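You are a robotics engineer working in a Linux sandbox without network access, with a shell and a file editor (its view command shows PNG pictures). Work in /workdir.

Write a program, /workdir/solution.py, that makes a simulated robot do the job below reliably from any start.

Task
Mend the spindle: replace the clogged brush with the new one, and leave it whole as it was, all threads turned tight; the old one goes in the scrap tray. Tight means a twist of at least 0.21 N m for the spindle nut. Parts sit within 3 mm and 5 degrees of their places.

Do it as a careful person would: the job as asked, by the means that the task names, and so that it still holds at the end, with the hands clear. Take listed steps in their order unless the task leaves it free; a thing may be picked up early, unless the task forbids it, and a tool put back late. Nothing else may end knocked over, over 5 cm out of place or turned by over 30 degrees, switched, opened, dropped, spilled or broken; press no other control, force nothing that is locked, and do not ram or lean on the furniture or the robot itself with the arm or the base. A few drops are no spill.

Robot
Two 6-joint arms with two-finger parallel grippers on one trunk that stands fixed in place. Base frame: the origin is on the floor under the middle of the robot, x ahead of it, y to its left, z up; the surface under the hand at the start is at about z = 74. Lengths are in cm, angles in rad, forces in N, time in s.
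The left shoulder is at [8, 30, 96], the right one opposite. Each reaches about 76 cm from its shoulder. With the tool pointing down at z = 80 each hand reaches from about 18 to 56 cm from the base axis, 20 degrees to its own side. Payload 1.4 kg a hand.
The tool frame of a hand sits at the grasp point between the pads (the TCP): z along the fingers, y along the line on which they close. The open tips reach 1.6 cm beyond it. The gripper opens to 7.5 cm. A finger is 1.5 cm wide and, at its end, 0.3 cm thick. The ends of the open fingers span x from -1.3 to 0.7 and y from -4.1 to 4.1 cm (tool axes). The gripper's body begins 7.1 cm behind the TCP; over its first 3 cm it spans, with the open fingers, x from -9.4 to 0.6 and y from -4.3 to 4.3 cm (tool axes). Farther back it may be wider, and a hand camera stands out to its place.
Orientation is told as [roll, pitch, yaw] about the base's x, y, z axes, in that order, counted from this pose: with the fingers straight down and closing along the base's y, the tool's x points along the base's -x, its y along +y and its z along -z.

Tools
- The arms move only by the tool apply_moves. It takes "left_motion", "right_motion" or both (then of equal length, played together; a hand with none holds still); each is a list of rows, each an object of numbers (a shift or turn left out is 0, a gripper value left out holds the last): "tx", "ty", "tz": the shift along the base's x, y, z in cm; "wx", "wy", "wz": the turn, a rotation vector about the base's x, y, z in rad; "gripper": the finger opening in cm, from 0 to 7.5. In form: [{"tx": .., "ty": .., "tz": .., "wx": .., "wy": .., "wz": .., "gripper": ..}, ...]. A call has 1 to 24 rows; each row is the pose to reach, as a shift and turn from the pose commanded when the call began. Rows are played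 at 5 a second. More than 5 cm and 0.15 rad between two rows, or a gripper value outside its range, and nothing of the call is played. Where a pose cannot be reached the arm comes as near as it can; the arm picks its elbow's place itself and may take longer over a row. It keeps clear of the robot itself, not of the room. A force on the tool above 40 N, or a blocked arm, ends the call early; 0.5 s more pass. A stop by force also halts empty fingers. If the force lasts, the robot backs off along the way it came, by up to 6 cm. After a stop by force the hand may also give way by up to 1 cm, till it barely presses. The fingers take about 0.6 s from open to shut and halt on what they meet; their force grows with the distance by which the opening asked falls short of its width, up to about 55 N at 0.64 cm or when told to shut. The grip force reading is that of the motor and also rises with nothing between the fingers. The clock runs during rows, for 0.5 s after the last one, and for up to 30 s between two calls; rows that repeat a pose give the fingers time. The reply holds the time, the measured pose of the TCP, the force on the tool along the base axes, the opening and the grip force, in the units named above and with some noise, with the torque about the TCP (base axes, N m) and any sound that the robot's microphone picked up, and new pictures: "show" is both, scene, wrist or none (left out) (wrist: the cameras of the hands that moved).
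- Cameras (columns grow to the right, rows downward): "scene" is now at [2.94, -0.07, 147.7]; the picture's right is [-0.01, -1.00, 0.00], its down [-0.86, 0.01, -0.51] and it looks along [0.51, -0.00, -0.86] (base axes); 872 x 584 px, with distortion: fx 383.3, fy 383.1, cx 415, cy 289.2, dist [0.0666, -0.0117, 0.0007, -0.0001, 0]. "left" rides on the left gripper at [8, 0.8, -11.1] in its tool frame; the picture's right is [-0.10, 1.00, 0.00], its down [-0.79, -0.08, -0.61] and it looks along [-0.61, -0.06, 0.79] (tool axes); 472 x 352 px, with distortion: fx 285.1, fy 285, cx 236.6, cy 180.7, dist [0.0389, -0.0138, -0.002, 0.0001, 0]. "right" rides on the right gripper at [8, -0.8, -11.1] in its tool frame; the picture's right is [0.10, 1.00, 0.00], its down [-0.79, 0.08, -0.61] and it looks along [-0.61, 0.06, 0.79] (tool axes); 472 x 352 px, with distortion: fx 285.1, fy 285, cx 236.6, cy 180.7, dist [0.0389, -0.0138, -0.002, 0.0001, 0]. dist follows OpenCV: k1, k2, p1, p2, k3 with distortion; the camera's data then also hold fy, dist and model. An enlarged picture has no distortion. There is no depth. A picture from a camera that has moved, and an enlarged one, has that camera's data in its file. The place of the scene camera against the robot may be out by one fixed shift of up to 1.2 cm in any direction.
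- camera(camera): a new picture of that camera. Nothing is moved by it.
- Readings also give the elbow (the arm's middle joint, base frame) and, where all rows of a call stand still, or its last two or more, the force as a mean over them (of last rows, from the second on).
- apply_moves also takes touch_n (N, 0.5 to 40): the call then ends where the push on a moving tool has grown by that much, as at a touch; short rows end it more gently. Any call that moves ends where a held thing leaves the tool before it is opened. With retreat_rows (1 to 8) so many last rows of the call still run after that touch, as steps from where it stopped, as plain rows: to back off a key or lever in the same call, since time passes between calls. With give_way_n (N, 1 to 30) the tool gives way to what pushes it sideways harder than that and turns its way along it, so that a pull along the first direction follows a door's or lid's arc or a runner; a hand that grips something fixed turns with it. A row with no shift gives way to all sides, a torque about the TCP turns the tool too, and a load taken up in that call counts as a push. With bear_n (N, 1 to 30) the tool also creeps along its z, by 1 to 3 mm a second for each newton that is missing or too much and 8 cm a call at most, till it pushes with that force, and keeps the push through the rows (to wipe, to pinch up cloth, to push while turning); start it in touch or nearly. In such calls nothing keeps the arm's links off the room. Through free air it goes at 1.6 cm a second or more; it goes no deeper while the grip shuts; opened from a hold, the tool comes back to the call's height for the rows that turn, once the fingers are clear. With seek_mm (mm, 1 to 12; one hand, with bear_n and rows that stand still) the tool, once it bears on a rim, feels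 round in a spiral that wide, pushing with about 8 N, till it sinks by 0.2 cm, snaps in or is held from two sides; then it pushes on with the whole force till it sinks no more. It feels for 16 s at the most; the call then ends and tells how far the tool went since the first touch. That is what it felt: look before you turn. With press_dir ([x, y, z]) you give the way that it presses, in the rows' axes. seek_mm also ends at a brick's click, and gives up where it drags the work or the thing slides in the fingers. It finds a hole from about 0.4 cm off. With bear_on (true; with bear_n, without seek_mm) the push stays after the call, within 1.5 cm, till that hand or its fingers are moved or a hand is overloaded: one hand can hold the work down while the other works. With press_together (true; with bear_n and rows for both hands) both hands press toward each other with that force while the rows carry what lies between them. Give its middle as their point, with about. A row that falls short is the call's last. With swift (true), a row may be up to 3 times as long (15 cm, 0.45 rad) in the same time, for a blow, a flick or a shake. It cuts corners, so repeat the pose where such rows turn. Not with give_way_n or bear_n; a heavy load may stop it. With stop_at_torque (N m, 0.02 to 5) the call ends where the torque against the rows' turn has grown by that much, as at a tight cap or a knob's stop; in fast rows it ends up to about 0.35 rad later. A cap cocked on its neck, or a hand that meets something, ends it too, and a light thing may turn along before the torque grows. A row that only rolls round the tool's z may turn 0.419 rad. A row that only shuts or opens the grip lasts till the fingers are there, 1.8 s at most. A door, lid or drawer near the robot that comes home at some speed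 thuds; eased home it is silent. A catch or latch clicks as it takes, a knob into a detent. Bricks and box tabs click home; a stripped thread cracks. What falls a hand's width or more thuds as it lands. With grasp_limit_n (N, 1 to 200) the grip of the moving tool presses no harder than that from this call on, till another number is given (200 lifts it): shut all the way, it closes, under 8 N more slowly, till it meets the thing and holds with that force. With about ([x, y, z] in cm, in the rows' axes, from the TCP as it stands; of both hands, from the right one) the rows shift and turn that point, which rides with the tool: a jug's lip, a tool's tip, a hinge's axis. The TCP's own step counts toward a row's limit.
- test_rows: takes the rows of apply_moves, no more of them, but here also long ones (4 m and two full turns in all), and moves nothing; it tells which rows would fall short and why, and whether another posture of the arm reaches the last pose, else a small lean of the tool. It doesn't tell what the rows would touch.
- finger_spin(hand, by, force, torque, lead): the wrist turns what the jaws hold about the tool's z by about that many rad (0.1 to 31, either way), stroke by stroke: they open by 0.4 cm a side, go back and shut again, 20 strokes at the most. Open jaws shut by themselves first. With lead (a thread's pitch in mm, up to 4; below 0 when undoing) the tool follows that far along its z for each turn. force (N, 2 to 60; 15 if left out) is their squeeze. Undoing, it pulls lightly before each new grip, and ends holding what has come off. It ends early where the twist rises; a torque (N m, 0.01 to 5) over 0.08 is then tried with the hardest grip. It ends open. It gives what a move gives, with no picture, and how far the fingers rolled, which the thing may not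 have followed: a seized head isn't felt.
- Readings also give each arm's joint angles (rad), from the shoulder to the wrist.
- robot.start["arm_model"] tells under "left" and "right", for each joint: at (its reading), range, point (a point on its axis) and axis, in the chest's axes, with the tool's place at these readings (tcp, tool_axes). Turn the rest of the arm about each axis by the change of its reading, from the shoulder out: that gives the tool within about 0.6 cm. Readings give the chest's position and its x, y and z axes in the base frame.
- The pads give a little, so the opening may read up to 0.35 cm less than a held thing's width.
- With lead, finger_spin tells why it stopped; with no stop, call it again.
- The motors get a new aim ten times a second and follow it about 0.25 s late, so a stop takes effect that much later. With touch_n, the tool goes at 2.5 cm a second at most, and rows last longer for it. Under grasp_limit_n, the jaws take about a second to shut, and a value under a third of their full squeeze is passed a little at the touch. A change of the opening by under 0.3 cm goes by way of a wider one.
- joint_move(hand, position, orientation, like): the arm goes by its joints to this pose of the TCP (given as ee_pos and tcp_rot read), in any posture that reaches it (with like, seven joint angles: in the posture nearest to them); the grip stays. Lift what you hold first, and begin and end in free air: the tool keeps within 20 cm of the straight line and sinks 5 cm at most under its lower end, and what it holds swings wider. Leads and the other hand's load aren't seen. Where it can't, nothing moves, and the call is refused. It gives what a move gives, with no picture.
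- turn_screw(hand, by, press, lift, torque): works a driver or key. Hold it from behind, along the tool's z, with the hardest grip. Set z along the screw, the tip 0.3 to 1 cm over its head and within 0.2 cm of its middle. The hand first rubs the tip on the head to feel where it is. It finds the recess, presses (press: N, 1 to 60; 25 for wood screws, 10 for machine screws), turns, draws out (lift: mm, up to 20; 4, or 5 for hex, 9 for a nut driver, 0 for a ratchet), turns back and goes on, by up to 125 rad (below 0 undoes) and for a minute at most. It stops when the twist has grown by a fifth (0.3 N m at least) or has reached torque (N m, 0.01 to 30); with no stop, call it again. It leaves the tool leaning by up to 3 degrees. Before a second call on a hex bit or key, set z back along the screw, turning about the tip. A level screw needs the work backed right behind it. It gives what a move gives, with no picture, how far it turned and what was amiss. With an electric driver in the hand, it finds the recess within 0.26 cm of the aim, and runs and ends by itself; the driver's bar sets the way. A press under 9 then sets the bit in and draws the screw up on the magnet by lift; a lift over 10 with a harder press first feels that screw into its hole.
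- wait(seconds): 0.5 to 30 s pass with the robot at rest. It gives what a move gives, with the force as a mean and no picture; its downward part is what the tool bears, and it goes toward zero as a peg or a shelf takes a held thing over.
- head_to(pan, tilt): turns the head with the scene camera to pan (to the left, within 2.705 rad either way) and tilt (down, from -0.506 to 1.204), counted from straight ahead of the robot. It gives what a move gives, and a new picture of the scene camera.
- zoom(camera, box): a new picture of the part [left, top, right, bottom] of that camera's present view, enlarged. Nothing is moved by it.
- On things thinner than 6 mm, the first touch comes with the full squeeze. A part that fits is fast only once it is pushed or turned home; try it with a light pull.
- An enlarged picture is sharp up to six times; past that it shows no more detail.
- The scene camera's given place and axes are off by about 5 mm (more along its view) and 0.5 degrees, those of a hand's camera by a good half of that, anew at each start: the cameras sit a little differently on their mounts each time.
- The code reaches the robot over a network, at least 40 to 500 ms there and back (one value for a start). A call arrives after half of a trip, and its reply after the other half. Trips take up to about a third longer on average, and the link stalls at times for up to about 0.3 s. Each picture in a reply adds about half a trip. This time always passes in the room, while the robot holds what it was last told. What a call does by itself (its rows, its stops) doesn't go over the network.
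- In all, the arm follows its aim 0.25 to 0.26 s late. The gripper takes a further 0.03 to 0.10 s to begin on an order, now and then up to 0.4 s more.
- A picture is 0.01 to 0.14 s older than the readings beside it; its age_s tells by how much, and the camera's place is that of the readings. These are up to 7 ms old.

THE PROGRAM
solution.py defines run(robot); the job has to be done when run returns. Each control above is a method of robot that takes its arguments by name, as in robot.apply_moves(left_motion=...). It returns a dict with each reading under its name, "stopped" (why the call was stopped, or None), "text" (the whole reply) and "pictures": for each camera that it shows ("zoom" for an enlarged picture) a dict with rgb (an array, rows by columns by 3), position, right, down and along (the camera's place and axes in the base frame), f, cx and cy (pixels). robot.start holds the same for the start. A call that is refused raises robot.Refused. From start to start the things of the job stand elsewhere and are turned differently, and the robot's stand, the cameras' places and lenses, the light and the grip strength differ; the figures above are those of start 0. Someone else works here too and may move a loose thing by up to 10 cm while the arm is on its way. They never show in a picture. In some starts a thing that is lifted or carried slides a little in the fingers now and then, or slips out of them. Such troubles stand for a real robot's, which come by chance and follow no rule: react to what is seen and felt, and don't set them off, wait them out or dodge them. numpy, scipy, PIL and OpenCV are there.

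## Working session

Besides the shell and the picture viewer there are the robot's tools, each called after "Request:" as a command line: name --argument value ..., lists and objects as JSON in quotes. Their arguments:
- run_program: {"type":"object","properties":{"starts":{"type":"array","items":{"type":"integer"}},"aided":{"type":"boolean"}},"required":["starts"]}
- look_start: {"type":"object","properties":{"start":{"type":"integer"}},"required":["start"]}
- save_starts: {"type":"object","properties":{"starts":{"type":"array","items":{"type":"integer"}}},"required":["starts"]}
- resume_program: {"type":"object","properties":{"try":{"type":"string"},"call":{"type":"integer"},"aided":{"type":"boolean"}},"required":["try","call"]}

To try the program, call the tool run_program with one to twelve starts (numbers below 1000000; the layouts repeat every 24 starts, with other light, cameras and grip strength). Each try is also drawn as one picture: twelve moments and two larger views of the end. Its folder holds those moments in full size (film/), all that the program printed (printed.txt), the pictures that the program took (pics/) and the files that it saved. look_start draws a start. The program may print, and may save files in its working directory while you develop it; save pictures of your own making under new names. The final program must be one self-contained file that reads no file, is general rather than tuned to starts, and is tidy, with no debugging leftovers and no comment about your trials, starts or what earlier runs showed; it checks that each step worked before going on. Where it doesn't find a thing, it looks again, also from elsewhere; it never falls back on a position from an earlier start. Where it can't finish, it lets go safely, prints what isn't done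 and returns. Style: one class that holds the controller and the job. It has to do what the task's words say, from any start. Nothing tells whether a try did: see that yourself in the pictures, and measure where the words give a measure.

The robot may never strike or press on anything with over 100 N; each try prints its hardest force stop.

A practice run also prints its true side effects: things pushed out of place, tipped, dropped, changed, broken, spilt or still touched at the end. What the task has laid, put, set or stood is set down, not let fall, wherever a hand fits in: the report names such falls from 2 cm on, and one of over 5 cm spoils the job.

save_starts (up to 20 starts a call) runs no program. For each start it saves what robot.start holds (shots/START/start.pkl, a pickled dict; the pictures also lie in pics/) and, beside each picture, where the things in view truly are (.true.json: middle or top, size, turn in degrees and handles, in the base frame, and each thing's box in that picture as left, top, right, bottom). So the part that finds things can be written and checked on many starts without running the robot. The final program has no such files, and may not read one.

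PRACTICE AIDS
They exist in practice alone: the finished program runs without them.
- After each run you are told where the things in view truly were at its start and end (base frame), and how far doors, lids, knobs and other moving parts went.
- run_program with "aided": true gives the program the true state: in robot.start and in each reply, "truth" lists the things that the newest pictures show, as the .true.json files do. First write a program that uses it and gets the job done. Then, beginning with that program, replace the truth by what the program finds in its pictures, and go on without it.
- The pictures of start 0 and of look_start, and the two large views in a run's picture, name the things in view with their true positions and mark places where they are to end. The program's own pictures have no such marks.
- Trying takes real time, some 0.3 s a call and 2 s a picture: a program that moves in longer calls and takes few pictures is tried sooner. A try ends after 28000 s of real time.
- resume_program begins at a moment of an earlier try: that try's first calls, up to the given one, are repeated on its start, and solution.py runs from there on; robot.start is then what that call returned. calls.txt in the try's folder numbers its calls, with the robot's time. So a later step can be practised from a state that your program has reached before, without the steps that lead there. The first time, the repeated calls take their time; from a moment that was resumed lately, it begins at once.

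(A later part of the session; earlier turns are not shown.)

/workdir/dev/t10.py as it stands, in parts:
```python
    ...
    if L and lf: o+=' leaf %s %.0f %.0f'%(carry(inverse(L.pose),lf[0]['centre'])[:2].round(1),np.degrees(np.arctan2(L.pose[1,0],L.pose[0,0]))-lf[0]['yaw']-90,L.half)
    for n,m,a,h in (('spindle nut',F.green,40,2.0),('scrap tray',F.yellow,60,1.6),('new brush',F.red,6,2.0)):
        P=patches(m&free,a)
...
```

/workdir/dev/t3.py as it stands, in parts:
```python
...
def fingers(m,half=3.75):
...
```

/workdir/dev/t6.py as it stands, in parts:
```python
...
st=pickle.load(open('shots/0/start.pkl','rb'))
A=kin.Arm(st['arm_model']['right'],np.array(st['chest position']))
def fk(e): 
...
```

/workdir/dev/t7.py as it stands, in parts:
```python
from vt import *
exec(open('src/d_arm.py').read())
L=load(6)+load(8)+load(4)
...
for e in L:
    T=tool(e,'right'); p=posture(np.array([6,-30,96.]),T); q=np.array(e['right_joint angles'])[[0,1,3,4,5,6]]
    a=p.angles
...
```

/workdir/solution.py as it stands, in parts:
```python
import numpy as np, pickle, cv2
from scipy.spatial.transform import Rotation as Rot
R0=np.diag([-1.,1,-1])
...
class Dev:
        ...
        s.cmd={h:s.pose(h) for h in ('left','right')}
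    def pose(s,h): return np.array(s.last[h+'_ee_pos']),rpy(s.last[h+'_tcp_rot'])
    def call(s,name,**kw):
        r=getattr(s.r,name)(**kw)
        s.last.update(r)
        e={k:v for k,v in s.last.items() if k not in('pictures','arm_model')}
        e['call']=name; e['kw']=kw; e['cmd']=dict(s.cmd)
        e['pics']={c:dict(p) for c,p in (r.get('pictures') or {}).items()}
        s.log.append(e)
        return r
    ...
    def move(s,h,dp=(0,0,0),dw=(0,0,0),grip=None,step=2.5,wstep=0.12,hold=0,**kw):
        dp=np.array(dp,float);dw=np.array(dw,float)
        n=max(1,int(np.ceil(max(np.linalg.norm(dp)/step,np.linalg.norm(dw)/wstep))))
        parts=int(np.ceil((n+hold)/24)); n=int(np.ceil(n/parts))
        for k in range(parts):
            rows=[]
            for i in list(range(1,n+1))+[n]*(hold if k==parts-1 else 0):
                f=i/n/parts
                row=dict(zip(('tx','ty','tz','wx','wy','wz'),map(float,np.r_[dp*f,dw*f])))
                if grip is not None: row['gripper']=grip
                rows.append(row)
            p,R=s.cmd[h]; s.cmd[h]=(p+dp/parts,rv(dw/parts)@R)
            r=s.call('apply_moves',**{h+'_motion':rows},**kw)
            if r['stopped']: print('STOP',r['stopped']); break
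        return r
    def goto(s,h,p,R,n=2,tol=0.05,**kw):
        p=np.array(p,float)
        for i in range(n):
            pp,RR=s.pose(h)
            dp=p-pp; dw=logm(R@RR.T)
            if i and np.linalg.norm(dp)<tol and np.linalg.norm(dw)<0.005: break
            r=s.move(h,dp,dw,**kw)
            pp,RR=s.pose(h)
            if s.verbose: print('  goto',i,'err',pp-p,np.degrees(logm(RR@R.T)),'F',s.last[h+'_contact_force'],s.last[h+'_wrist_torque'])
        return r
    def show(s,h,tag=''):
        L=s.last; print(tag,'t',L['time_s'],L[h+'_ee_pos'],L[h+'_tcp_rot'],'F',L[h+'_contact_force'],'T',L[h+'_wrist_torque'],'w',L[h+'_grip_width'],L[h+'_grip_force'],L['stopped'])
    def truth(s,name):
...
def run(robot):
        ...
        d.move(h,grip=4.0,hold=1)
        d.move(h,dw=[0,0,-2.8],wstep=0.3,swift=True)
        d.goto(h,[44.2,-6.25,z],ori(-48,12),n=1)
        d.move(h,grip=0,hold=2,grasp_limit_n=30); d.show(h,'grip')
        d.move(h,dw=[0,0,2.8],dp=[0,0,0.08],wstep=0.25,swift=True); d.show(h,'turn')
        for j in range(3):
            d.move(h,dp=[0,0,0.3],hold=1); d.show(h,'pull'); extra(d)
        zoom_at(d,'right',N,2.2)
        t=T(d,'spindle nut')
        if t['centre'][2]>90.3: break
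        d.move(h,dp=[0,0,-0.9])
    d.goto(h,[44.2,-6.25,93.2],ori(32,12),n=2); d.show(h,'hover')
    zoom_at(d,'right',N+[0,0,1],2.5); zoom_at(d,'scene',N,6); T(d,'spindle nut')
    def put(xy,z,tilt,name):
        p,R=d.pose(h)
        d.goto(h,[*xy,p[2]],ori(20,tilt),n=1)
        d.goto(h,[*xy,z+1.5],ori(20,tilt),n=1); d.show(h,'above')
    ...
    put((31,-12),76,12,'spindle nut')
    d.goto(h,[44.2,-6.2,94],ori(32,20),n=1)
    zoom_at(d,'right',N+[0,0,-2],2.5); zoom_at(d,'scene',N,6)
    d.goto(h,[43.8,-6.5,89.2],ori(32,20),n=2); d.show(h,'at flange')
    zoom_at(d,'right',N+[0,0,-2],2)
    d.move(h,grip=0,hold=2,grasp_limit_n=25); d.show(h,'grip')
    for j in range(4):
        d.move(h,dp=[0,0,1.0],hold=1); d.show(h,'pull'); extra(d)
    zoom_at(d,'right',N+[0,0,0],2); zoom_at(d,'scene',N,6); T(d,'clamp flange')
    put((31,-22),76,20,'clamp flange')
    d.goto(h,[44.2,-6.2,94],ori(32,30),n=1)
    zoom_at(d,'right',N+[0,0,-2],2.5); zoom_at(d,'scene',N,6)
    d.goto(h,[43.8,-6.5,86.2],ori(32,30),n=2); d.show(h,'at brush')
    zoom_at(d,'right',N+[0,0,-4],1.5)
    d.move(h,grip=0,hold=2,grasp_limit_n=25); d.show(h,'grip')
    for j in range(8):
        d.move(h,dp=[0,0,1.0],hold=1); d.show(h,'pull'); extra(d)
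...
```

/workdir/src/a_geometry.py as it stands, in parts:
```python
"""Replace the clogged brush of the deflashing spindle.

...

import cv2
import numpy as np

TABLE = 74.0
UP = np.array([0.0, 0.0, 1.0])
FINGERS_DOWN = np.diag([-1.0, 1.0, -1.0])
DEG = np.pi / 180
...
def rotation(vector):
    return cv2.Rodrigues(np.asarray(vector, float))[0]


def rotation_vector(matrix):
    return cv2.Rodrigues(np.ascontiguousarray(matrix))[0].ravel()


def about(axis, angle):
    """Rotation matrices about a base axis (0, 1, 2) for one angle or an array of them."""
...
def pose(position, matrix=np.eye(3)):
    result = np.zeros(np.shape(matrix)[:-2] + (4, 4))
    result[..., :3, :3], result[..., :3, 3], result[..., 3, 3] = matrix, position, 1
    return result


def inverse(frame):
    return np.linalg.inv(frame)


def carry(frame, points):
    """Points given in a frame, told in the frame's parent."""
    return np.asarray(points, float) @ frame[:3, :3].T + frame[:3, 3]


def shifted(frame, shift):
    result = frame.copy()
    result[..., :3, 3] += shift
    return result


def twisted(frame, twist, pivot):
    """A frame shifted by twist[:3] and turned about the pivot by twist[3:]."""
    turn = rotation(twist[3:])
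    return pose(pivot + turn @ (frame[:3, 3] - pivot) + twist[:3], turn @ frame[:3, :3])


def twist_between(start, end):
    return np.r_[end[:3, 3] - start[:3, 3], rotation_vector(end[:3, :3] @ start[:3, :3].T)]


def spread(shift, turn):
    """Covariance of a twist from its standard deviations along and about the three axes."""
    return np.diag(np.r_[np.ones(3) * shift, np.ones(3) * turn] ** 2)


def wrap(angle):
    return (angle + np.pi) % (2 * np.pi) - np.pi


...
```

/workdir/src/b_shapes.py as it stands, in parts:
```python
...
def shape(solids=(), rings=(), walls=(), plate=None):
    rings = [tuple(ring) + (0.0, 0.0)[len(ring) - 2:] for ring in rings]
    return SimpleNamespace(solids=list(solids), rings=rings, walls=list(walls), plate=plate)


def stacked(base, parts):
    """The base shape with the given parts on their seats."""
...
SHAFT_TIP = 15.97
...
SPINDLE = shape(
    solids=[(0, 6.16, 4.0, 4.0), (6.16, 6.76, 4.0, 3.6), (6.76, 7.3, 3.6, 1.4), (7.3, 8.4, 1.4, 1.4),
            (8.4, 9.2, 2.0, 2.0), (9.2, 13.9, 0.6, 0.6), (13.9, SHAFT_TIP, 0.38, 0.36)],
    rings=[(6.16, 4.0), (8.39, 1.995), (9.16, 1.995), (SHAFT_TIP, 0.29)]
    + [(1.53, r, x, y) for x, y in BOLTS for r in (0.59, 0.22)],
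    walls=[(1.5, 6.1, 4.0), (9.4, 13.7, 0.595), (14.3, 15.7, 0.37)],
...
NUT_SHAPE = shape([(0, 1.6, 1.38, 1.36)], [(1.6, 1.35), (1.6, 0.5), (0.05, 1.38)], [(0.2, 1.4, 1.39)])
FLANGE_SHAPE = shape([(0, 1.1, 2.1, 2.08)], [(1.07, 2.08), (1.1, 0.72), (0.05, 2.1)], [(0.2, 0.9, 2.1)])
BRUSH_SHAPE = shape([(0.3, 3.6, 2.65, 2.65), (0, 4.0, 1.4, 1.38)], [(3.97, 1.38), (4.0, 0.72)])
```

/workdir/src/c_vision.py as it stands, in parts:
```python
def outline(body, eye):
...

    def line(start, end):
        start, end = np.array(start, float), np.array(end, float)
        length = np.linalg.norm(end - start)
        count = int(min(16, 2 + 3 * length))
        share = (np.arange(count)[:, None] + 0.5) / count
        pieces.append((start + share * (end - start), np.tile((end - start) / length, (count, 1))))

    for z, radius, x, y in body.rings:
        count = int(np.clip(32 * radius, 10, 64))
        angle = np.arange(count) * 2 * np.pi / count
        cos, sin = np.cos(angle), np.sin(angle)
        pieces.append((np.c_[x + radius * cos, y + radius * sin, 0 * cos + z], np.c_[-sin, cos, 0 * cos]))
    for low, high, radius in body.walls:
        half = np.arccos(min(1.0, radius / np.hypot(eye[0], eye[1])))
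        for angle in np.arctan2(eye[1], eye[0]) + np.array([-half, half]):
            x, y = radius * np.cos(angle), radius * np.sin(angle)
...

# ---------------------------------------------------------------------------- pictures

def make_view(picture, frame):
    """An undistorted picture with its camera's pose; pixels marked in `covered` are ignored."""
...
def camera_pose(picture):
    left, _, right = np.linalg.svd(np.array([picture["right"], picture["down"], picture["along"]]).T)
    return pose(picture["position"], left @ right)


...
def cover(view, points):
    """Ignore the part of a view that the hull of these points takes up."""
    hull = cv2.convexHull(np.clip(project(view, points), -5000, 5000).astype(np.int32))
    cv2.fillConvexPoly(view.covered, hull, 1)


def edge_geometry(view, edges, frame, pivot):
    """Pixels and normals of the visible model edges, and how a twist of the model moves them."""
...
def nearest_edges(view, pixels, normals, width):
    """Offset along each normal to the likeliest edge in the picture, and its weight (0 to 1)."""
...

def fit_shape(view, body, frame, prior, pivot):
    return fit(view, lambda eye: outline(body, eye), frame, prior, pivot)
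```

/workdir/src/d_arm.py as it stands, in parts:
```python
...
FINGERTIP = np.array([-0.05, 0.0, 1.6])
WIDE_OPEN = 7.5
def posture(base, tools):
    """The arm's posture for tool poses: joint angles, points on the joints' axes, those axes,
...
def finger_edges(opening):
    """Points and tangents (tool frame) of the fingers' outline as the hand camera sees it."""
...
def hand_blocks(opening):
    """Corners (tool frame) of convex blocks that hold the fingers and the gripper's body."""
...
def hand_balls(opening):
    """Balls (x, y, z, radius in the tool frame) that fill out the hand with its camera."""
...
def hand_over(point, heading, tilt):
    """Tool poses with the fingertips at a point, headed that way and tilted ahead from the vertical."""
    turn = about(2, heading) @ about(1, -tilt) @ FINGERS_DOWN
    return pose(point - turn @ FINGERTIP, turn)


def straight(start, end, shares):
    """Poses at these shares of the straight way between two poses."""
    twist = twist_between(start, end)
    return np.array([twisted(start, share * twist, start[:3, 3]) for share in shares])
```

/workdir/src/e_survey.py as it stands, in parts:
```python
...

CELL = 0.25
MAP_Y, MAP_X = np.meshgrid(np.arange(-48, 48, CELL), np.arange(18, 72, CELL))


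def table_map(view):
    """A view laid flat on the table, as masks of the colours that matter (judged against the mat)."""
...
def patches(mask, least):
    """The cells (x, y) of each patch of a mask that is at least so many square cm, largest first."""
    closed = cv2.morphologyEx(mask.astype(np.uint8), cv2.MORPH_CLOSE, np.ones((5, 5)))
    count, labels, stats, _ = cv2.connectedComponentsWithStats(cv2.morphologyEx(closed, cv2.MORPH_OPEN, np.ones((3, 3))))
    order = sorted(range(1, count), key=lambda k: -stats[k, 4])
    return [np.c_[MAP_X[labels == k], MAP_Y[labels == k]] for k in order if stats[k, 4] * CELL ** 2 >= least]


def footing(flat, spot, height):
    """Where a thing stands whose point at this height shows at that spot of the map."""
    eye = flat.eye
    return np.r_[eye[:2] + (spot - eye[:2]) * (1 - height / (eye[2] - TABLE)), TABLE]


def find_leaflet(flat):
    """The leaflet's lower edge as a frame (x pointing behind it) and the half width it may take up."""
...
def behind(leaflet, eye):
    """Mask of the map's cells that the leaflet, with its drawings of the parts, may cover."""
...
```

View /workdir/view/a.png

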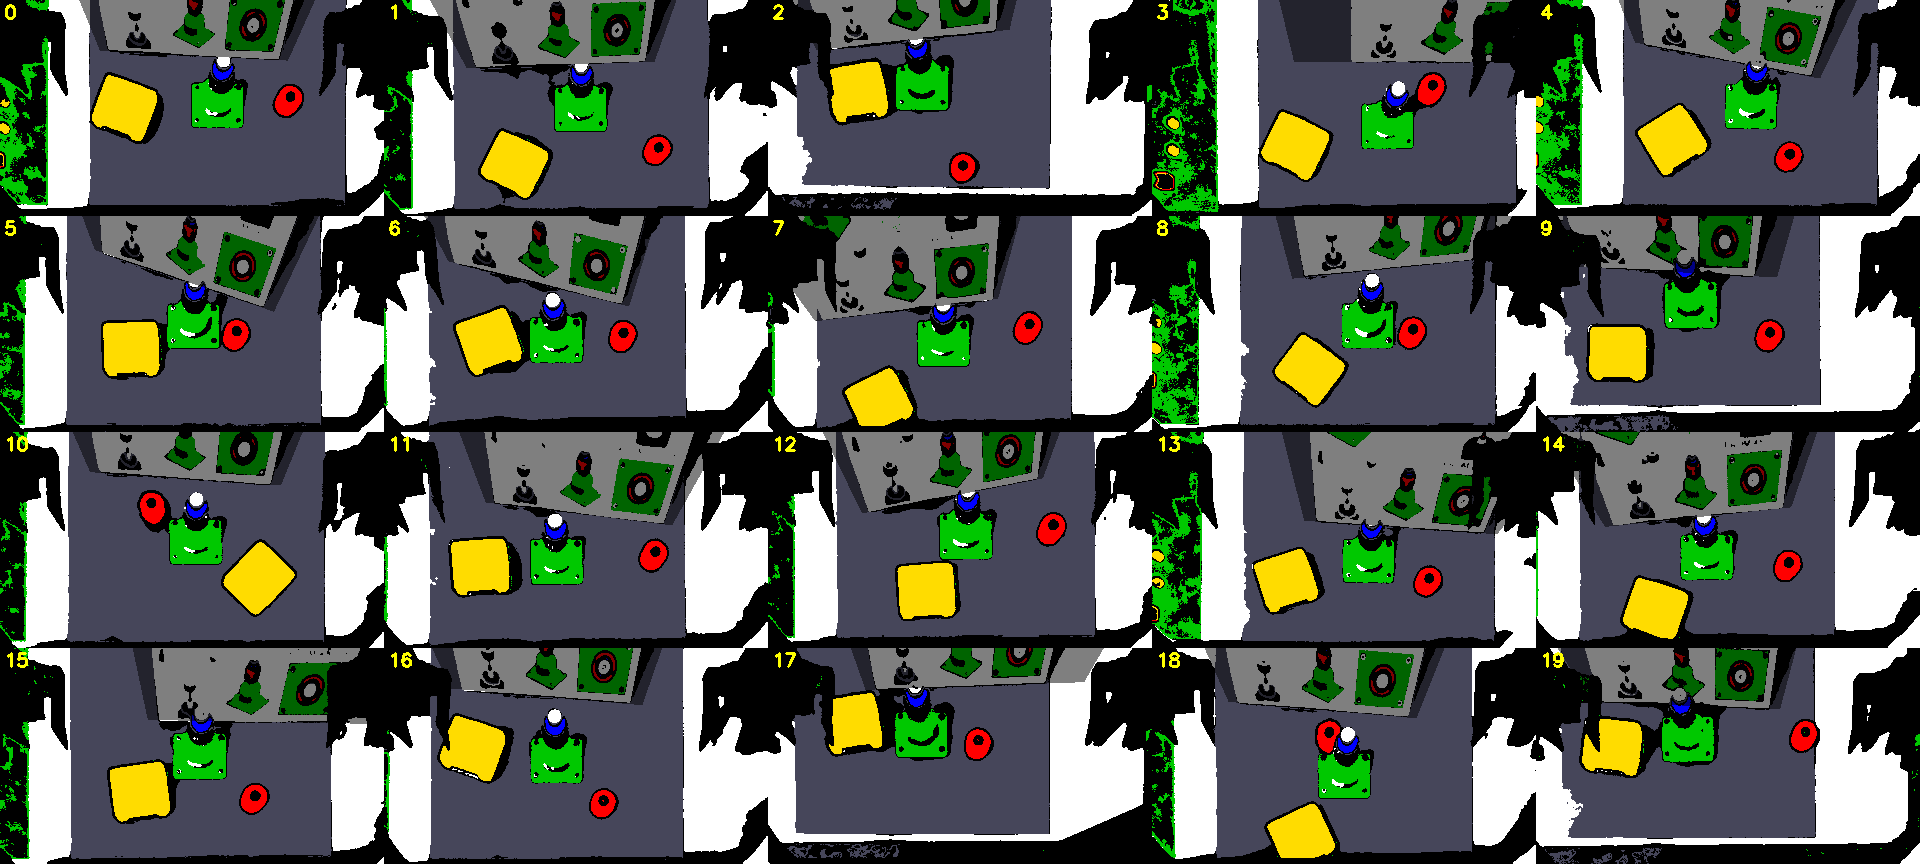

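```bash
cd /workdir && python - <<'EOF'
import re
s=open('src/a_geometry.py').read()
s=s.replace('''import cv2
import numpy as np
''','''import cv2
import numpy as np
from scipy.spatial.transform import Rotation
''')
s=s.replace('''    return cv2.Rodrigues(np.asarray(vector, float))[0]''','''    return Rotation.from_rotvec(np.array(vector, float)).as_matrix()''')
s=s.replace('''    return cv2.Rodrigues(np.ascontiguousarray(matrix))[0].ravel()''','''    return Rotation.from_matrix(matrix).as_rotvec()''')
s=s.replace('''def twisted(frame, twist, pivot):
    """A frame shifted by twist[:3] and turned about the pivot by twist[3:]."""
    turn = rotation(twist[3:])
    return pose(pivot + turn @ (frame[:3, 3] - pivot) + twist[:3], turn @ frame[:3, :3])
''','''def twisted(frame, twist, pivot=None):
    """Frames shifted by twist[:3] and turned by twist[3:] about the pivot, or their own origin."""
    turn, origin = rotation(twist[..., 3:]), frame[..., :3, 3]
    if pivot is not None:
        origin = pivot + turn @ (origin - pivot)
    return pose(origin + twist[..., :3], turn @ frame[..., :3, :3])
''')
open('src/a_geometry.py','w').write(s)
s=open('src/d_arm.py').read()
s=s[:s.index('def straight(')]+'''def straight(start, end, shares):
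    """Poses at these shares of the straight way between two poses."""
    return twisted(start, np.outer(shares, twist_between(start, end)))


def eased(length):
    """Shares of a way that is so many rows long at full speed, starting and ending gently."""
    count = 1
    while True:
        steps = np.minimum(1, np.minimum(np.arange(1, count + 1), np.arange(count, 0, -1)) / 2.5)
        if steps.sum() >= length:
            return np.cumsum(steps) / steps.sum()
        count += 1


# The true tool pose differs from the reading by a twist, taken as a Gaussian process over errors
# of the six joints, a shift of the base and a shift and turn of the hand.  Each has a lasting
# share, one that changes with the posture and one that changes as the arm moves (backlash).
LASTING = np.r_[[1.5 * DEG] * 6, [1.0] * 3, [0.08] * 3, [2.5 * DEG] * 3] ** 2
BY_POSTURE = np.r_[[0.15 * DEG] * 3, [0.4 * DEG] * 3, [0.1] * 3, [0.0] * 3, [0.5 * DEG] * 3] ** 2
BY_TRAVEL = np.r_[[0.05 * DEG] * 3, [0.2 * DEG] * 3, [0.05] * 3, [0.0] * 3, [0.3 * DEG] * 3] ** 2


def error_sources(arm, readings):
    """For tool readings: how each source of error twists the tool, and the joint angles."""
    joints = posture(arm.base, readings)
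    effect = np.zeros(readings.shape[:-2] + (6, 15))
    lever = readings[..., None, :3, 3] - joints.points
    effect[..., :3, :6] = np.swapaxes(np.cross(joints.axes, lever), -1, -2)
    effect[..., 3:, :6] = np.swapaxes(joints.axes, -1, -2)
    effect[..., :3, 6:9] = np.eye(3)
    effect[..., :3, 9:12] = effect[..., 3:, 12:] = readings[..., :3, :3]
    return SimpleNamespace(effect=effect, angles=joints.angles, travel=arm.travel)


def error_covariance(a, b):
    apart = ((a.angles - b.angles) ** 2).sum(-1)[..., None]
    recent = np.exp(-np.sqrt(apart) / 0.3 - abs(a.travel - b.travel) / 0.6)
    variance = LASTING + BY_POSTURE * np.exp(-apart / 2) + BY_TRAVEL * recent
    return a.effect * variance[..., None, :] @ np.swapaxes(b.effect, -1, -2)


def expected_error(arm, readings):
    """Mean and covariance of the twist from tool readings to the true poses."""
    here = error_sources(arm, readings)
    doubt = error_covariance(here, here)
    if not arm.sightings:
        return np.zeros(readings.shape[:-2] + (6,)), doubt
    link = np.concatenate([error_covariance(here, other) for other in arm.sightings], axis=-1)
    return link @ arm.weights, doubt - link @ arm.gain @ np.swapaxes(link, -1, -2)


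def add_sighting(arm, reading, firmness, evidence):
    """Take in a measured error twist, given as its information matrix and vector."""
    sighting = error_sources(arm, reading)
    sighting.firmness, sighting.evidence = firmness, evidence
    arm.sightings.append(sighting)
    joint = np.block([[error_covariance(a, b) for b in arm.sightings] for a in arm.sightings])
    firm = block_diag(*[each.firmness for each in arm.sightings])
    solved = np.linalg.inv(np.eye(len(firm)) + firm @ joint)
    arm.gain = solved @ firm
    arm.weights = solved @ np.concatenate([each.evidence for each in arm.sightings])


def true_pose(arm, readings):
    return twisted(readings, expected_error(arm, readings)[0])


def reading_for(arm, tools):
    readings = tools
    for _ in range(3):
        readings = twisted(tools, -expected_error(arm, readings)[0])
    return readings
'''
open('src/d_arm.py','w').write(s)
s=open('src/a_geometry.py').read()
s=s.replace('from scipy.spatial','from scipy.linalg import block_diag\nfrom scipy.spatial')
open('src/a_geometry.py','w').write(s)
s=open('src/b_shapes.py').read()
s+='TRAY_SHAPE = shape(plate=(6.5, 6.0, 0.1, 3.2))\n'
open('src/b_shapes.py','w').write(s)
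s=open('src/c_vision.py').read()
s=s.replace('''    for z, radius, x, y in body.rings:''','''    for z, radius, x, y in body.rings:''')
open('src/c_vision.py','w').write(s)
EOF
cat > src/f_control.py <<'EOF'


# ---------------------------------------------------------------------------- the job

class Setback(Exception):
    """A step did not work as planned; the job looks around and carries on from what it sees."""


def part(name, body, width, height, seat, hold_at, squeeze):
    """A part that the fingertips hold hold_at above its underside; its seat is on the spindle."""
    return SimpleNamespace(name=name, shape=body, width=width, height=height, seat=seat, hold_at=hold_at,
                           squeeze=squeeze, place="spindle", pose=None)


class SpindleJob:
    def __init__(self, robot):
        self.robot = robot
        self.readings = dict(robot.start)
        self.arms = [self.describe_arm(name) for name in ("left", "right")]
        self.nut = part("spindle nut", NUT_SHAPE, 2.75, 1.6, 14.3, 0.55, 30)
        self.flange = part("clamp flange", FLANGE_SHAPE, 4.1, 1.1, 13.2, 0.4, 30)
        self.old = part("clogged brush", BRUSH_SHAPE, 5.43, 4.0, 9.2, 1.2, 30)
        self.new = part("new brush", BRUSH_SHAPE, 5.43, 4.0, 9.2, 1.2, 30)
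        self.new.place = "table"
        self.parts = [self.nut, self.flange, self.old, self.new]
        self.spindle = self.tray = self.leaflet = self.flat = self.head = None

    # ------------------------------------------------------------------------ moving

    def describe_arm(self, name):
        points = np.array(self.readings["arm_model"][name]["point"]) + self.readings["chest position"]
        arm = SimpleNamespace(name=name, base=np.r_[points[0, :2], points[1, 2]], sightings=[], travel=0.0,
                              held=None, grip=None, opening=WIDE_OPEN, mount_known=False)
        arm.lens = self.readings["pictures"][name]
        arm.mount = arm.given_mount = inverse(self.reading(arm)) @ camera_pose(arm.lens)
        return arm

    def call(self, control, **arguments):
        reply = getattr(self.robot, control)(**arguments)
        for arm in self.arms:
            key = arm.name + "_joint angles"
            if key in reply:
                arm.travel += float(np.linalg.norm(np.subtract(reply[key], self.readings[key])))
        self.readings.update(reply)
        return reply

    def reading(self, arm):
        roll, pitch, yaw = self.readings[arm.name + "_tcp_rot"]
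        turn = about(2, yaw) @ about(1, pitch) @ about(0, roll) @ FINGERS_DOWN
        return pose(self.readings[arm.name + "_ee_pos"], turn)

    def tool(self, arm):
        return true_pose(arm, self.reading(arm))

    def width(self, arm):
        return self.readings[arm.name + "_grip_width"]

    def play(self, arm, readings, openings=None, **options):
        """Move through these tool readings, one a row.  Tells why the robot stopped, if it did."""
        size = int(np.ceil(len(readings) / np.ceil(len(readings) / 24)))
        for first in range(0, len(readings), size):
            start = self.reading(arm) if first == 0 else readings[first - 1]
            rows = [dict(zip(("tx", "ty", "tz", "wx", "wy", "wz"), map(float, twist_between(start, row))))
                    for row in readings[first:first + size]]
            for row, opening in zip(rows, openings[first:] if openings else ()):
                row["gripper"] = float(opening)
            stopped = self.call("apply_moves", **{arm.name + "_motion": rows}, **options)["stopped"]
            if stopped:
                return stopped
        return None

    def glide(self, arm, *tools, pace=3.0, rest=0, **options):
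        """Move straight from pose to pose at pace cm a row, then stand still for some rows."""
        rows = [self.reading(arm)]
        for tool in tools:
            goal = reading_for(arm, tool)
            twist = twist_between(rows[-1], goal)
            length = max(np.linalg.norm(twist[:3]) / pace, np.linalg.norm(twist[3:]) / 0.14)
            rows += list(straight(rows[-1], goal, eased(length)))
        return self.play(arm, rows[1:] + rows[-1:] * rest, **options)

    def settle(self, arm, tool, within=0.12, tries=4):
        """Work the soft, sticking joints up to a pose.  Tells what distance is left."""
        for attempt in range(tries + 1):
            miss = twist_between(self.tool(arm), tool)
            left = max(np.linalg.norm(miss[:2]), abs(miss[2]) / 1.5, 8 * np.linalg.norm(miss[3:]))
            if left < within or attempt == tries:
                return left
            if self.glide(arm, tool, pace=1.0, rest=2):
                raise Setback("the hand met something")

    def set_fingers(self, arm, opening, **options):
        self.play(arm, [self.reading(arm)] * 2, [opening] * 2, **options)
        arm.opening = opening

    def gaps(self, arm, tools, opening, taking=None):
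        """Least distance of the hand, and what it holds, from each thing in the room."""
        balls = hand_balls(opening)
        if arm.held:
            rim = about(2, np.arange(8) * np.pi / 4) @ [arm.held.width / 2 - 0.5, 0, 0.5]
            balls = np.vstack([balls, np.c_[carry(arm.grip, np.vstack([rim, [0, 0, 0.5]])), [0.5] * 9]])
        points = balls[:, :3] @ np.swapaxes(tools[..., :3, :3], -1, -2) + tools[..., None, :3, 3]
        height = points[..., 2] - TABLE

        def post(frame, radius, top):
            return np.maximum(np.linalg.norm(points[..., :2] - frame[:2, 3], axis=-1) - radius, height - top)

        def box(frame, body):
            return (abs(carry(inverse(frame), points)[..., :2]) - body.plate[:2]).max(-1)

        stack = [each for each in self.parts if each.place == "spindle" and each is not taking]
        gaps = [np.maximum(points[..., 0] - STAND_EDGE, points[..., 2] - STAND_TOP),
                np.maximum(box(self.spindle, SPINDLE), height - 1.6),
                np.min([post(self.spindle, 4.0, 6.8), post(self.spindle, 2.0, 9.2), post(self.spindle, 0.6, SHAFT_TIP)]
                       + [post(self.spindle, each.width / 2, each.seat + each.height) for each in stack], axis=0)]
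        gaps += [post(each.pose, each.width / 2, each.pose[2, 3] - TABLE + each.height) for each in self.parts
                 if each.place in ("table", "tray") and each.pose is not None and each is not taking]
        if self.tray is not None:
            gaps.append(np.maximum(abs(box(self.tray, TRAY_SHAPE) + 0.15) - 0.15, height - 3.2))
        if self.leaflet is not None:
            local = carry(inverse(self.leaflet.pose), points)
            face = height * np.sin(LEAFLET_LEAN) - (local[..., 0] + 0.7) * np.cos(LEAFLET_LEAN)
            gaps.append(np.max([face, height - 27, abs(local[..., 1]) - self.leaflet.half], axis=0))
        return np.stack([(gap - balls[:, 3]).min(-1) for gap in gaps], axis=-1)

    def slack(self, arm, tools):
        return posture(arm.base, reading_for(arm, tools)).slack

    def travel(self, arm, goal, rest=0):
        """Go to a pose by the best of a family of ways that lead up, across and down."""
        start, opening = self.tool(arm), self.width(arm)
        ends = np.array([start, goal])
        least_gap = min(0.5, self.gaps(arm, ends, opening).min() - 0.2)
        least_slack = min(0.0, self.slack(arm, ends).min() - 0.01)

        def raised(tool, height, pull):
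            back = (arm.base - tool[:3, 3]) * [1, 1, 0]
            return shifted(tool, UP * max(0, height - tool[2, 3]) + pull * back / np.linalg.norm(back))

        ways = [[goal]] + [[raised(start, height, pulls[0]), raised(goal, height, pulls[1]), goal]
                           for height in TABLE + np.array([8, 12, 16, 19, 22, 25])
                           for pulls in ((0, 0), (0, 5), (5, 0), (5, 5), (0, 12), (12, 0), (12, 12))]
        best, lowest = None, np.inf
        for way in ways:
            legs = list(zip([start] + way, way))
            lengths = np.array([np.linalg.norm(b[:3, 3] - a[:3, 3]) for a, b in legs])
            if lengths.sum() > lowest:
                continue
            tools = np.concatenate([straight(a, b, np.arange(1, length + 3) / np.ceil(length + 2))
                                    for (a, b), length in zip(legs, np.ceil(lengths / 1.2))])
            gaps = self.gaps(arm, tools, opening)
            cost = lengths.sum() + 2 * (np.maximum(0, 2.5 - gaps) ** 2).sum()
            if cost < lowest and gaps.min() > least_gap and self.slack(arm, tools[::3]).min() > least_slack:
                best, lowest = way, cost
        if best is None:
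            raise Setback("there is no clear way for the hand")
        way = [tool for tool, before in zip(best, [start] + best) if not np.allclose(tool, before, atol=0.01)]
        if way and self.glide(arm, *way, pace=2.5 if arm.held else 3.5, rest=rest):
            raise Setback("the hand met something on its way")

    def resting_pose(self, arm):
        heading = np.sign(arm.base[1]) * 30 * DEG
        return hand_over(arm.base + about(2, heading) @ [23, 0, 0], heading, 10 * DEG)

    def park(self, arm):
        goal = self.resting_pose(arm)
        if np.linalg.norm(self.tool(arm)[:3, 3] - goal[:3, 3]) < 3:
            return
        if self.spindle is None:
            self.glide(arm, goal, pace=4.0)
        else:
            self.travel(arm, goal)

    # ------------------------------------------------------------------------ seeing

    def enlarge(self, camera, lens, frame, point, width):
        """An undistorted picture that shows about so many cm around a point."""
        size = np.array(np.shape(lens["rgb"])[1::-1])
        local = carry(inverse(frame), point)
        half = size / size[0] * np.clip(lens["f"] * width / local[2], size[0] / 6, size[0]) / 2
        middle = np.clip([lens["cx"], lens["cy"]] + lens["f"] * local[:2] / local[2], half, size - half)
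        box = [int(round(value)) for value in np.r_[middle - half, middle + half]]
        return self.call("zoom", camera=camera, box=box)["pictures"]["zoom"]

    def head_view(self, point, width):
        picture = self.enlarge("scene", self.head, camera_pose(self.head), point, width)
        return make_view(picture, camera_pose(picture))

    def hand_view(self, arm, point, width, mask=True):
        """The hand camera's view of a point, with the tool's pose at that moment."""
        picture = self.enlarge(arm.name, arm.lens, self.tool(arm) @ arm.mount, point, width)
        reading = camera_pose(picture) @ inverse(arm.given_mount)
        tool = true_pose(arm, reading)
        view = make_view(picture, tool @ arm.mount)
        view.tool, view.reading = tool, reading
        for block in hand_blocks(self.width(arm)) if mask else ():
            cover(view, carry(tool, block))
        return view

    def learn_mount(self, arm):
        """Find where the camera truly sits on the hand from how it sees the open fingers."""
        if arm.mount_known:
            return
        view = self.hand_view(arm, self.tool(arm)[:3, 3], 16, mask=False)
        edges = finger_edges(self.width(arm))
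        found = fit(view, lambda eye: edges, view.tool, spread(0.3, 0.25 * DEG), view.tool[:3, 3])
        if found.support > 0.65:
            arm.mount, arm.mount_known = inverse(found.pose) @ view.pose, True

    def spindle_shape(self):
        return stacked(SPINDLE, [each for each in self.parts if each.place == "spindle"])

    def sight_spindle(self, arm, view, body=None):
        """Correct the arm's readings by where its camera sees the spindle."""
        error, doubt = expected_error(arm, view.reading)
        prior = doubt + spread(0.08, 0.3 * DEG)
        found = fit_shape(view, body or self.spindle_shape(), self.spindle, prior, view.tool[:3, 3])
        if found.support < 0.45:
            return False
        firmness = np.linalg.inv(found.cov) - np.linalg.inv(prior)
        measured = twist_between(view.reading, self.spindle @ inverse(found.pose) @ view.tool)
        evidence = np.linalg.inv(found.cov) @ (measured - error) + firmness @ error
        soften = np.linalg.inv(np.eye(6) + firmness @ spread(0.03, 0.15 * DEG))
        add_sighting(arm, view.reading, soften @ firmness, soften @ evidence)
        return True

    def heading_to(self, arm, point):
        return float(np.arctan2(point[1] - arm.base[1], point[0] - arm.base[0]))

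    def shaft_point(self, height):
        return carry(self.spindle, [0, 0, height])

    def survey(self):
        """With both arms out of the way, find the spindle, the tray and the new brush."""
        for arm in self.arms:
            self.park(arm)
        self.head = self.call("head_to", pan=0.0, tilt=1.05)["pictures"]["scene"]
        self.flat = flat = table_map(self.head_view([40, 0, TABLE], 105))
        self.leaflet = find_leaflet(flat)
        free = ~behind(self.leaflet, flat.eye)
        for cells in sorted(patches(flat.green & free, 50), key=lambda cells: abs(cells[:, 1].mean())):
            middle, _, angle = cv2.minAreaRect(cells.astype(np.float32))
            guess = pose(footing(flat, np.array(middle), 0.8), about(2, ((angle + 45) % 90 - 45) * DEG))
            view = self.head_view(carry(guess, [0, 0, 7]), 36)
            found = fit_shape(view, self.spindle_shape(), guess, spread([0.6, 0.6, 0.01], [1e-4, 1e-4, 3 * DEG]), guess[:3, 3])
            if found.support > 0.5:
                self.spindle = found.pose
                break
        for cells in patches(flat.yellow & free, 60)[:1]:
            middle, _, angle = cv2.minAreaRect(cells.astype(np.float32))
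            self.tray = pose(footing(flat, np.array(middle), 1.8), about(2, angle * DEG))
        for cells in patches(flat.red & free, 8)[:1]:
            self.new.pose = pose(footing(flat, cells.mean(0), 2.0))
EOF
cat >> src/d_arm.py <<'EOF'
EOF
python - <<'EOF'
s=open('/workdir/src/e_survey.py').read()
s=s.replace("CELL = 0.25\n","CELL = 0.25\nSTAND_EDGE, STAND_TOP = 16.5, 88.5\nLEAFLET_LEAN = 26 * DEG\n")
open('/workdir/src/e_survey.py','w').write(s)
EOF
cat > dev/wrap.py <<'EOF'


# ======================= DEV ONLY =======================
import pickle, time, traceback, sys, os
np.set_printoptions(precision=2, suppress=True, linewidth=200)
LOG = []; FITS = []
class Spy:
    def __init__(s, robot):
        s._r = robot; s.start = robot.start; s.Refused = robot.Refused; s.n = 0; s.last = dict(robot.start)
    def __getattr__(s, name):
        def call(**kw):
            r = getattr(s._r, name)(**kw); s.n += 1; s.last.update(r)
            e = {k: v for k, v in s.last.items() if k not in ('pictures', 'arm_model')}
            e['call'] = name; e['kw'] = kw; e['n'] = s.n
            e['pics'] = {c: dict(p) for c, p in (r.get('pictures') or {}).items()}
            LOG.append(e)
            if name != 'zoom':
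                x = [l for l in r['text'].split('\n') if l and not l.startswith(('left_', 'right_', 'chest', 'head', 'time', 'truth'))]
                if x or r['stopped']: print('   #%d t=%s STOPPED=%s TEXT %s' % (s.n, r.get('time_s'), r['stopped'], x))
            return r
        return call
_fit = fit
def fit(view, edges, frame, prior, pivot):
    r = _fit(view, edges, frame, prior, pivot)
    f = sys._getframe(1)
    if f.f_code.co_name == 'fit_shape': body = f.f_locals['body']; f = f.f_back
    else: body = None
    while f.f_code.co_name.startswith('<'): f = f.f_back
    who = f.f_code.co_name
    px, n, _ = edge_geometry(view, edges, r.pose, r.pose[:3, 3])
    w = nearest_edges(view, px, n, 1.0)[1] if len(px) else []
    FITS.append(dict(who=who, n=len(LOG), px=px, w=w, covered=np.packbits(view.covered), pose=view.pose, f=view.f, centre=view.centre,
                     pic=[i for i, e in enumerate(LOG) for p in e['pics'].values() if p['rgb'] is view.rgb or (p['rgb'].shape == view.rgb.shape and p['f'] == view.f and np.array_equal(p['rgb'], view.rgb))][-1],
                     frame=frame, prior=prior, pivot=pivot, body=body and vars(body), res=vars(r), tool=getattr(view, 'tool', None), reading=getattr(view, 'reading', None)))
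    print('   fit%d #%d %s sup %.2f n %d d %s deg %s sd %s %s' % (len(FITS) - 1, len(LOG), who, r.support, len(px), r.twist[:3], r.twist[3:] / DEG, np.sqrt(np.diag(r.cov))[:3], np.sqrt(np.diag(r.cov))[3:] / DEG))
    return r
def truth(name):
    t = LOG[-1].get('truth') if LOG else None
    t = t['things'] if isinstance(t, dict) else t
    for x in t or ():
        if x['name'] == name: return x
def show(job, arm, tag=''):
    L = job.readings; h = arm.name; T = job.tool(arm)
    print('  #%d' % len(LOG), tag, 't', L['time_s'], 'tip', carry(T, FINGERTIP) - job.spindle[:3, 3], 'rot', L[h + '_tcp_rot'], 'F', L[h + '_contact_force'], 'T', L[h + '_wrist_torque'], 'w', L[h + '_grip_width'], L[h + '_grip_force'])
def dev_run(robot, body):
    t = time.time(); c = time.process_time()
    try: body(Spy(robot))
    except Exception: traceback.print_exc(file=sys.stdout)
    finally:
        print('DEV real %.0f s cpu %.0f s calls %d' % (time.time() - t, time.process_time() - c, len(LOG)))
        for e in LOG:
            for p in e['pics'].values(): p['rgb'] = cv2.imencode('.png', p['rgb'])[1]
        pickle.dump(dict(log=LOG, fits=FITS, start={k: v for k, v in robot.start.items() if k != 'pictures'}), open('log.pkl', 'wb'))
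EOF
cat > dev/e5.py <<'EOF'
def body(robot):
    J = SpindleJob(robot)
    for arm in J.arms: J.learn_mount(arm)
    J.survey()
    print('spindle', J.spindle[:3, 3], 'tray', J.tray[:3, 3], 'brush', J.new.pose[:3, 3], 'leaflet', J.leaflet and J.leaflet.pose[:3, 3])
    arm = min(J.arms, key=lambda a: np.linalg.norm((a.base - J.spindle[:3, 3])[:2]))
    az = J.heading_to(arm, J.spindle[:3, 3])
    def look(yaw, tilt, back, up, width=40, h=9):
        hd = az + yaw * DEG
        T = hand_over(J.shaft_point(up) - about(2, hd) @ [back, 0, 0], hd, tilt * DEG)
        if J.slack(arm, T) < 0: print('unreachable', yaw, tilt, back, up); return
        J.travel(arm, T, rest=2)
        print('LOOK', yaw, tilt, back, up, 'miss', twist_between(J.tool(arm), T)[:3])
        J.sight_spindle(arm, J.hand_view(arm, J.shaft_point(h), width))
        e = expected_error(arm, J.reading(arm))[0]; print('   error', e[:3], e[3:] / DEG, arm.travel)
    look(0, 18, 8, 21)
    look(0, 14, 6, 19)
    look(-70, 14, 6, 19)
    look(70, 14, 6, 19)
    look(0, 35, 10, 12)
    look(0, 40, 16, 6)
    look(0, 14, 6, 19)
    look(0, 14, 0, 17.5, 18, 13)
    look(-70, 14, 0, 17.2, 18, 13)
    look(70, 14, 0, 17.2, 18, 13)
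    look(0, 14, 0, 17.5, 18, 13)
    T = hand_over(J.shaft_point(J.nut.seat + 0.6), az, 12 * DEG)
    J.glide(arm, T, pace=1, rest=2); show(J, arm, 'down')
    for k in range(3): J.settle(arm, T, 0.05, 1); show(J, arm, 'settle')
    J.hand_view(arm, J.shaft_point(15), 9)
    J.set_fingers(arm, 0, grasp_limit_n=45); show(J, arm, 'grip')
    J.hand_view(arm, J.shaft_point(15), 9)
    def turn(by, rows, **o):
        T = J.tool(arm); c = J.shaft_point(15)
        R = [reading_for(arm, twisted(T, np.r_[0, 0, 0, 0, 0, by * k / rows], c)) for k in range(1, rows + 1)]
        J.play(arm, R + R[-1:] * 2, **o); t = truth('spindle nut'); show(J, arm, 'turn %.2f %s' % (by, t and (t['centre'], t['yaw'])))
    for k in range(5): turn(0.06, 2)
    turn(0.4, 4); turn(-0.4, 4)
    J.hand_view(arm, J.shaft_point(15), 9)
    for k in range(14): turn(-0.06, 2)
    J.hand_view(arm, J.shaft_point(15), 9); show(J, arm, str(truth('spindle nut')))
    J.set_fingers(arm, 7.5); show(J, arm, 'open')
    J.hand_view(arm, J.shaft_point(15), 9); show(J, arm, str(truth('spindle nut')))
def run(robot): dev_run(robot, body)
EOF
cat > dev/mk.sh <<'EOF'
#!/bin/bash
# usage: mk.sh experiment.py  (dev build)
cd /workdir; cat src/[a-y]_*.py dev/wrap.py "$1" > solution.py; python -m pyflakes solution.py 2>/dev/null | head -20; python -c "import ast;ast.parse(open('solution.py').read())"
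EOF
chmod +x dev/mk.sh; dev/mk.sh dev/e5.py
```

```text
(no output)
```

Request:
run_program --starts '[2]' --aided true

```text
start 2: the program ran to its end; ended at 70 s after 54 calls; force stops 0; side effects: none; picture: runs/009_start2/film.png
truly, at the start (base frame, cm): new brush middle [29.0, -0.9, 76.0], turned -81.0 degrees; clamp flange middle [49.3, 9.0, 87.7], turned -90.0 degrees; spindle nut middle [49.3, 9.0, 89.1], turned -90.0 degrees; clogged brush middle [49.3, 9.0, 85.2], turned -90.0 degrees; scrap top [47.3, 24.8, 74.4], turned -81.0 degrees; scrap tray middle [47.3, 24.8, 75.6], turned -81.0 degrees; leaflet middle [71.1, 13.1, 87.3], turned -83.0 degrees
truly, at the end (base frame, cm): new brush middle [29.0, -0.9, 76.0], turned -81.0 degrees; clamp flange middle [49.3, 9.0, 87.7], turned -90.0 degrees; spindle nut middle [49.3, 9.0, 89.1], turned -104.0 degrees; clogged brush middle [49.3, 9.0, 85.2], turned -90.0 degrees; scrap top [47.3, 24.8, 74.4], turned -81.0 degrees; scrap tray middle [47.3, 24.8, 75.6], turned -81.0 degrees; leaflet middle [71.1, 13.1, 87.3], turned -83.0 degrees
allow a turn about the tool's z of: [1.92, -2.269]"]
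  #45 turn -0.06 ([49.3, 9.0, 89.1], -98.0) t 59.5 tip [-0.04 -0.1  14.73] rot [0.021, -0.182, -0.537] F [-2.7, 1.5, 0.4] T [0.12, -0.09, 0.32] w 2.68 43.6
   #46 t=60.9 STOPPED=None TEXT ["left joints allow a turn about the tool's z of: [1.92, -2.269]"]
  #46 turn -0.06 ([49.3, 9.0, 89.1], -101.0) t 60.9 tip [-0.05 -0.09 14.72] rot [0.019, -0.18, -0.592] F [-2.3, 0.6, 1.0] T [0.02, 0.08, 0.37] w 2.68 43.1
   #47 t=62.3 STOPPED=None TEXT ["left joints allow a turn about the tool's z of: [1.745, -2.269]"]
  #47 turn -0.06 ([49.3, 9.0, 89.1], -103.0) t 62.3 tip [-0.03 -0.12 14.73] rot [0.017, -0.18, -0.654] F [1.1, -2.3, 2.3] T [-0.09, 0.04, 0.42] w 2.7 43.5
   #48 t=63.7 STOPPED=None TEXT ["left joints allow a turn about the tool's z of: [1.745, -2.443]"]
  #48 turn -0.06 ([49.3, 9.0, 89.1], -103.0) t 63.7 tip [ 0.01 -0.15 14.75] rot [0.016, -0.183, -0.716] F [-4.8, 1.3, -0.6] T [0.09, -0.09, 0.4] w 2.7 43.9
   #49 t=65.1 STOPPED=None TEXT ["left joints allow a turn about the tool's z of: [1.745, -2.443]"]
  #49 turn -0.06 ([49.3, 9.0, 89.1], -103.0) t 65.1 tip [ 0.03 -0.15 14.75] rot [0.014, -0.183, -0.771] F [1.2, -1.7, 0.1] T [0.12, -0.05, 0.4] w 2.7 43.9
   #50 t=66.5 STOPPED=None TEXT ["left joints allow a turn about the tool's z of: [1.571, -2.443]"]
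  #50 turn -0.06 ([49.3, 9.0, 89.1], -104.0) t 66.5 tip [ 0.09 -0.25 14.75] rot [0.011, -0.183, -0.84] F [-0.4, -1.7, 1.5] T [0.07, -0.08, 0.29] w 2.68 43.3
   #51 t=67.9 STOPPED=None TEXT ["left joints allow a turn about the tool's z of: [1.571, -2.618]"]
  #51 turn -0.06 ([49.3, 9.0, 89.1], -104.0) t 67.9 tip [ 0.14 -0.3  14.76] rot [0.01, -0.185, -0.921] F [-2.6, -1.5, 0.6] T [0.27, -0.23, 0.13] w 2.62 40.5
  #52 {'name': 'spindle nut', 'centre': [49.3, 9.0, 89.1], 'size': [2.8, 2.8, 1.6], 'yaw': -104.0, 'tilt': 0, 'foot_top_z': [88.3, 89.9]} t 67.9 tip [ 0.14 -0.3  14.76] rot [0.01, -0.185, -0.921] F [-2.6, -1.5, 0.6] T [0.27, -0.23, 0.13] w 2.62 40.5
   #53 t=69.7 STOPPED=None TEXT ["left joints allow a turn about the tool's z of: [1.571, -2.618]"]
  #53 open t 69.7 tip [ 0.04 -0.1  14.74] rot [0.011, -0.178, -0.937] F [-1.2, 0.0, -0.9] T [-0.01, -0.03, 0.06] w 7.47 0.0
  #54 {'name': 'spindle nut', 'centre': [49.3, 9.0, 89.1], 'size': [2.8, 2.8, 1.6], 'yaw': -104.0, 'tilt': 0, 'foot_top_z': [88.3, 89.9]} t 69.7 tip [ 0.04 -0.1  14.74] rot [0.011, -0.178, -0.937] F [-1.2, 0.0, -0.9] T [-0.01, -0.03, 0.06] w 7.47 0.0
DEV real 137 s cpu 5 s calls 54
```

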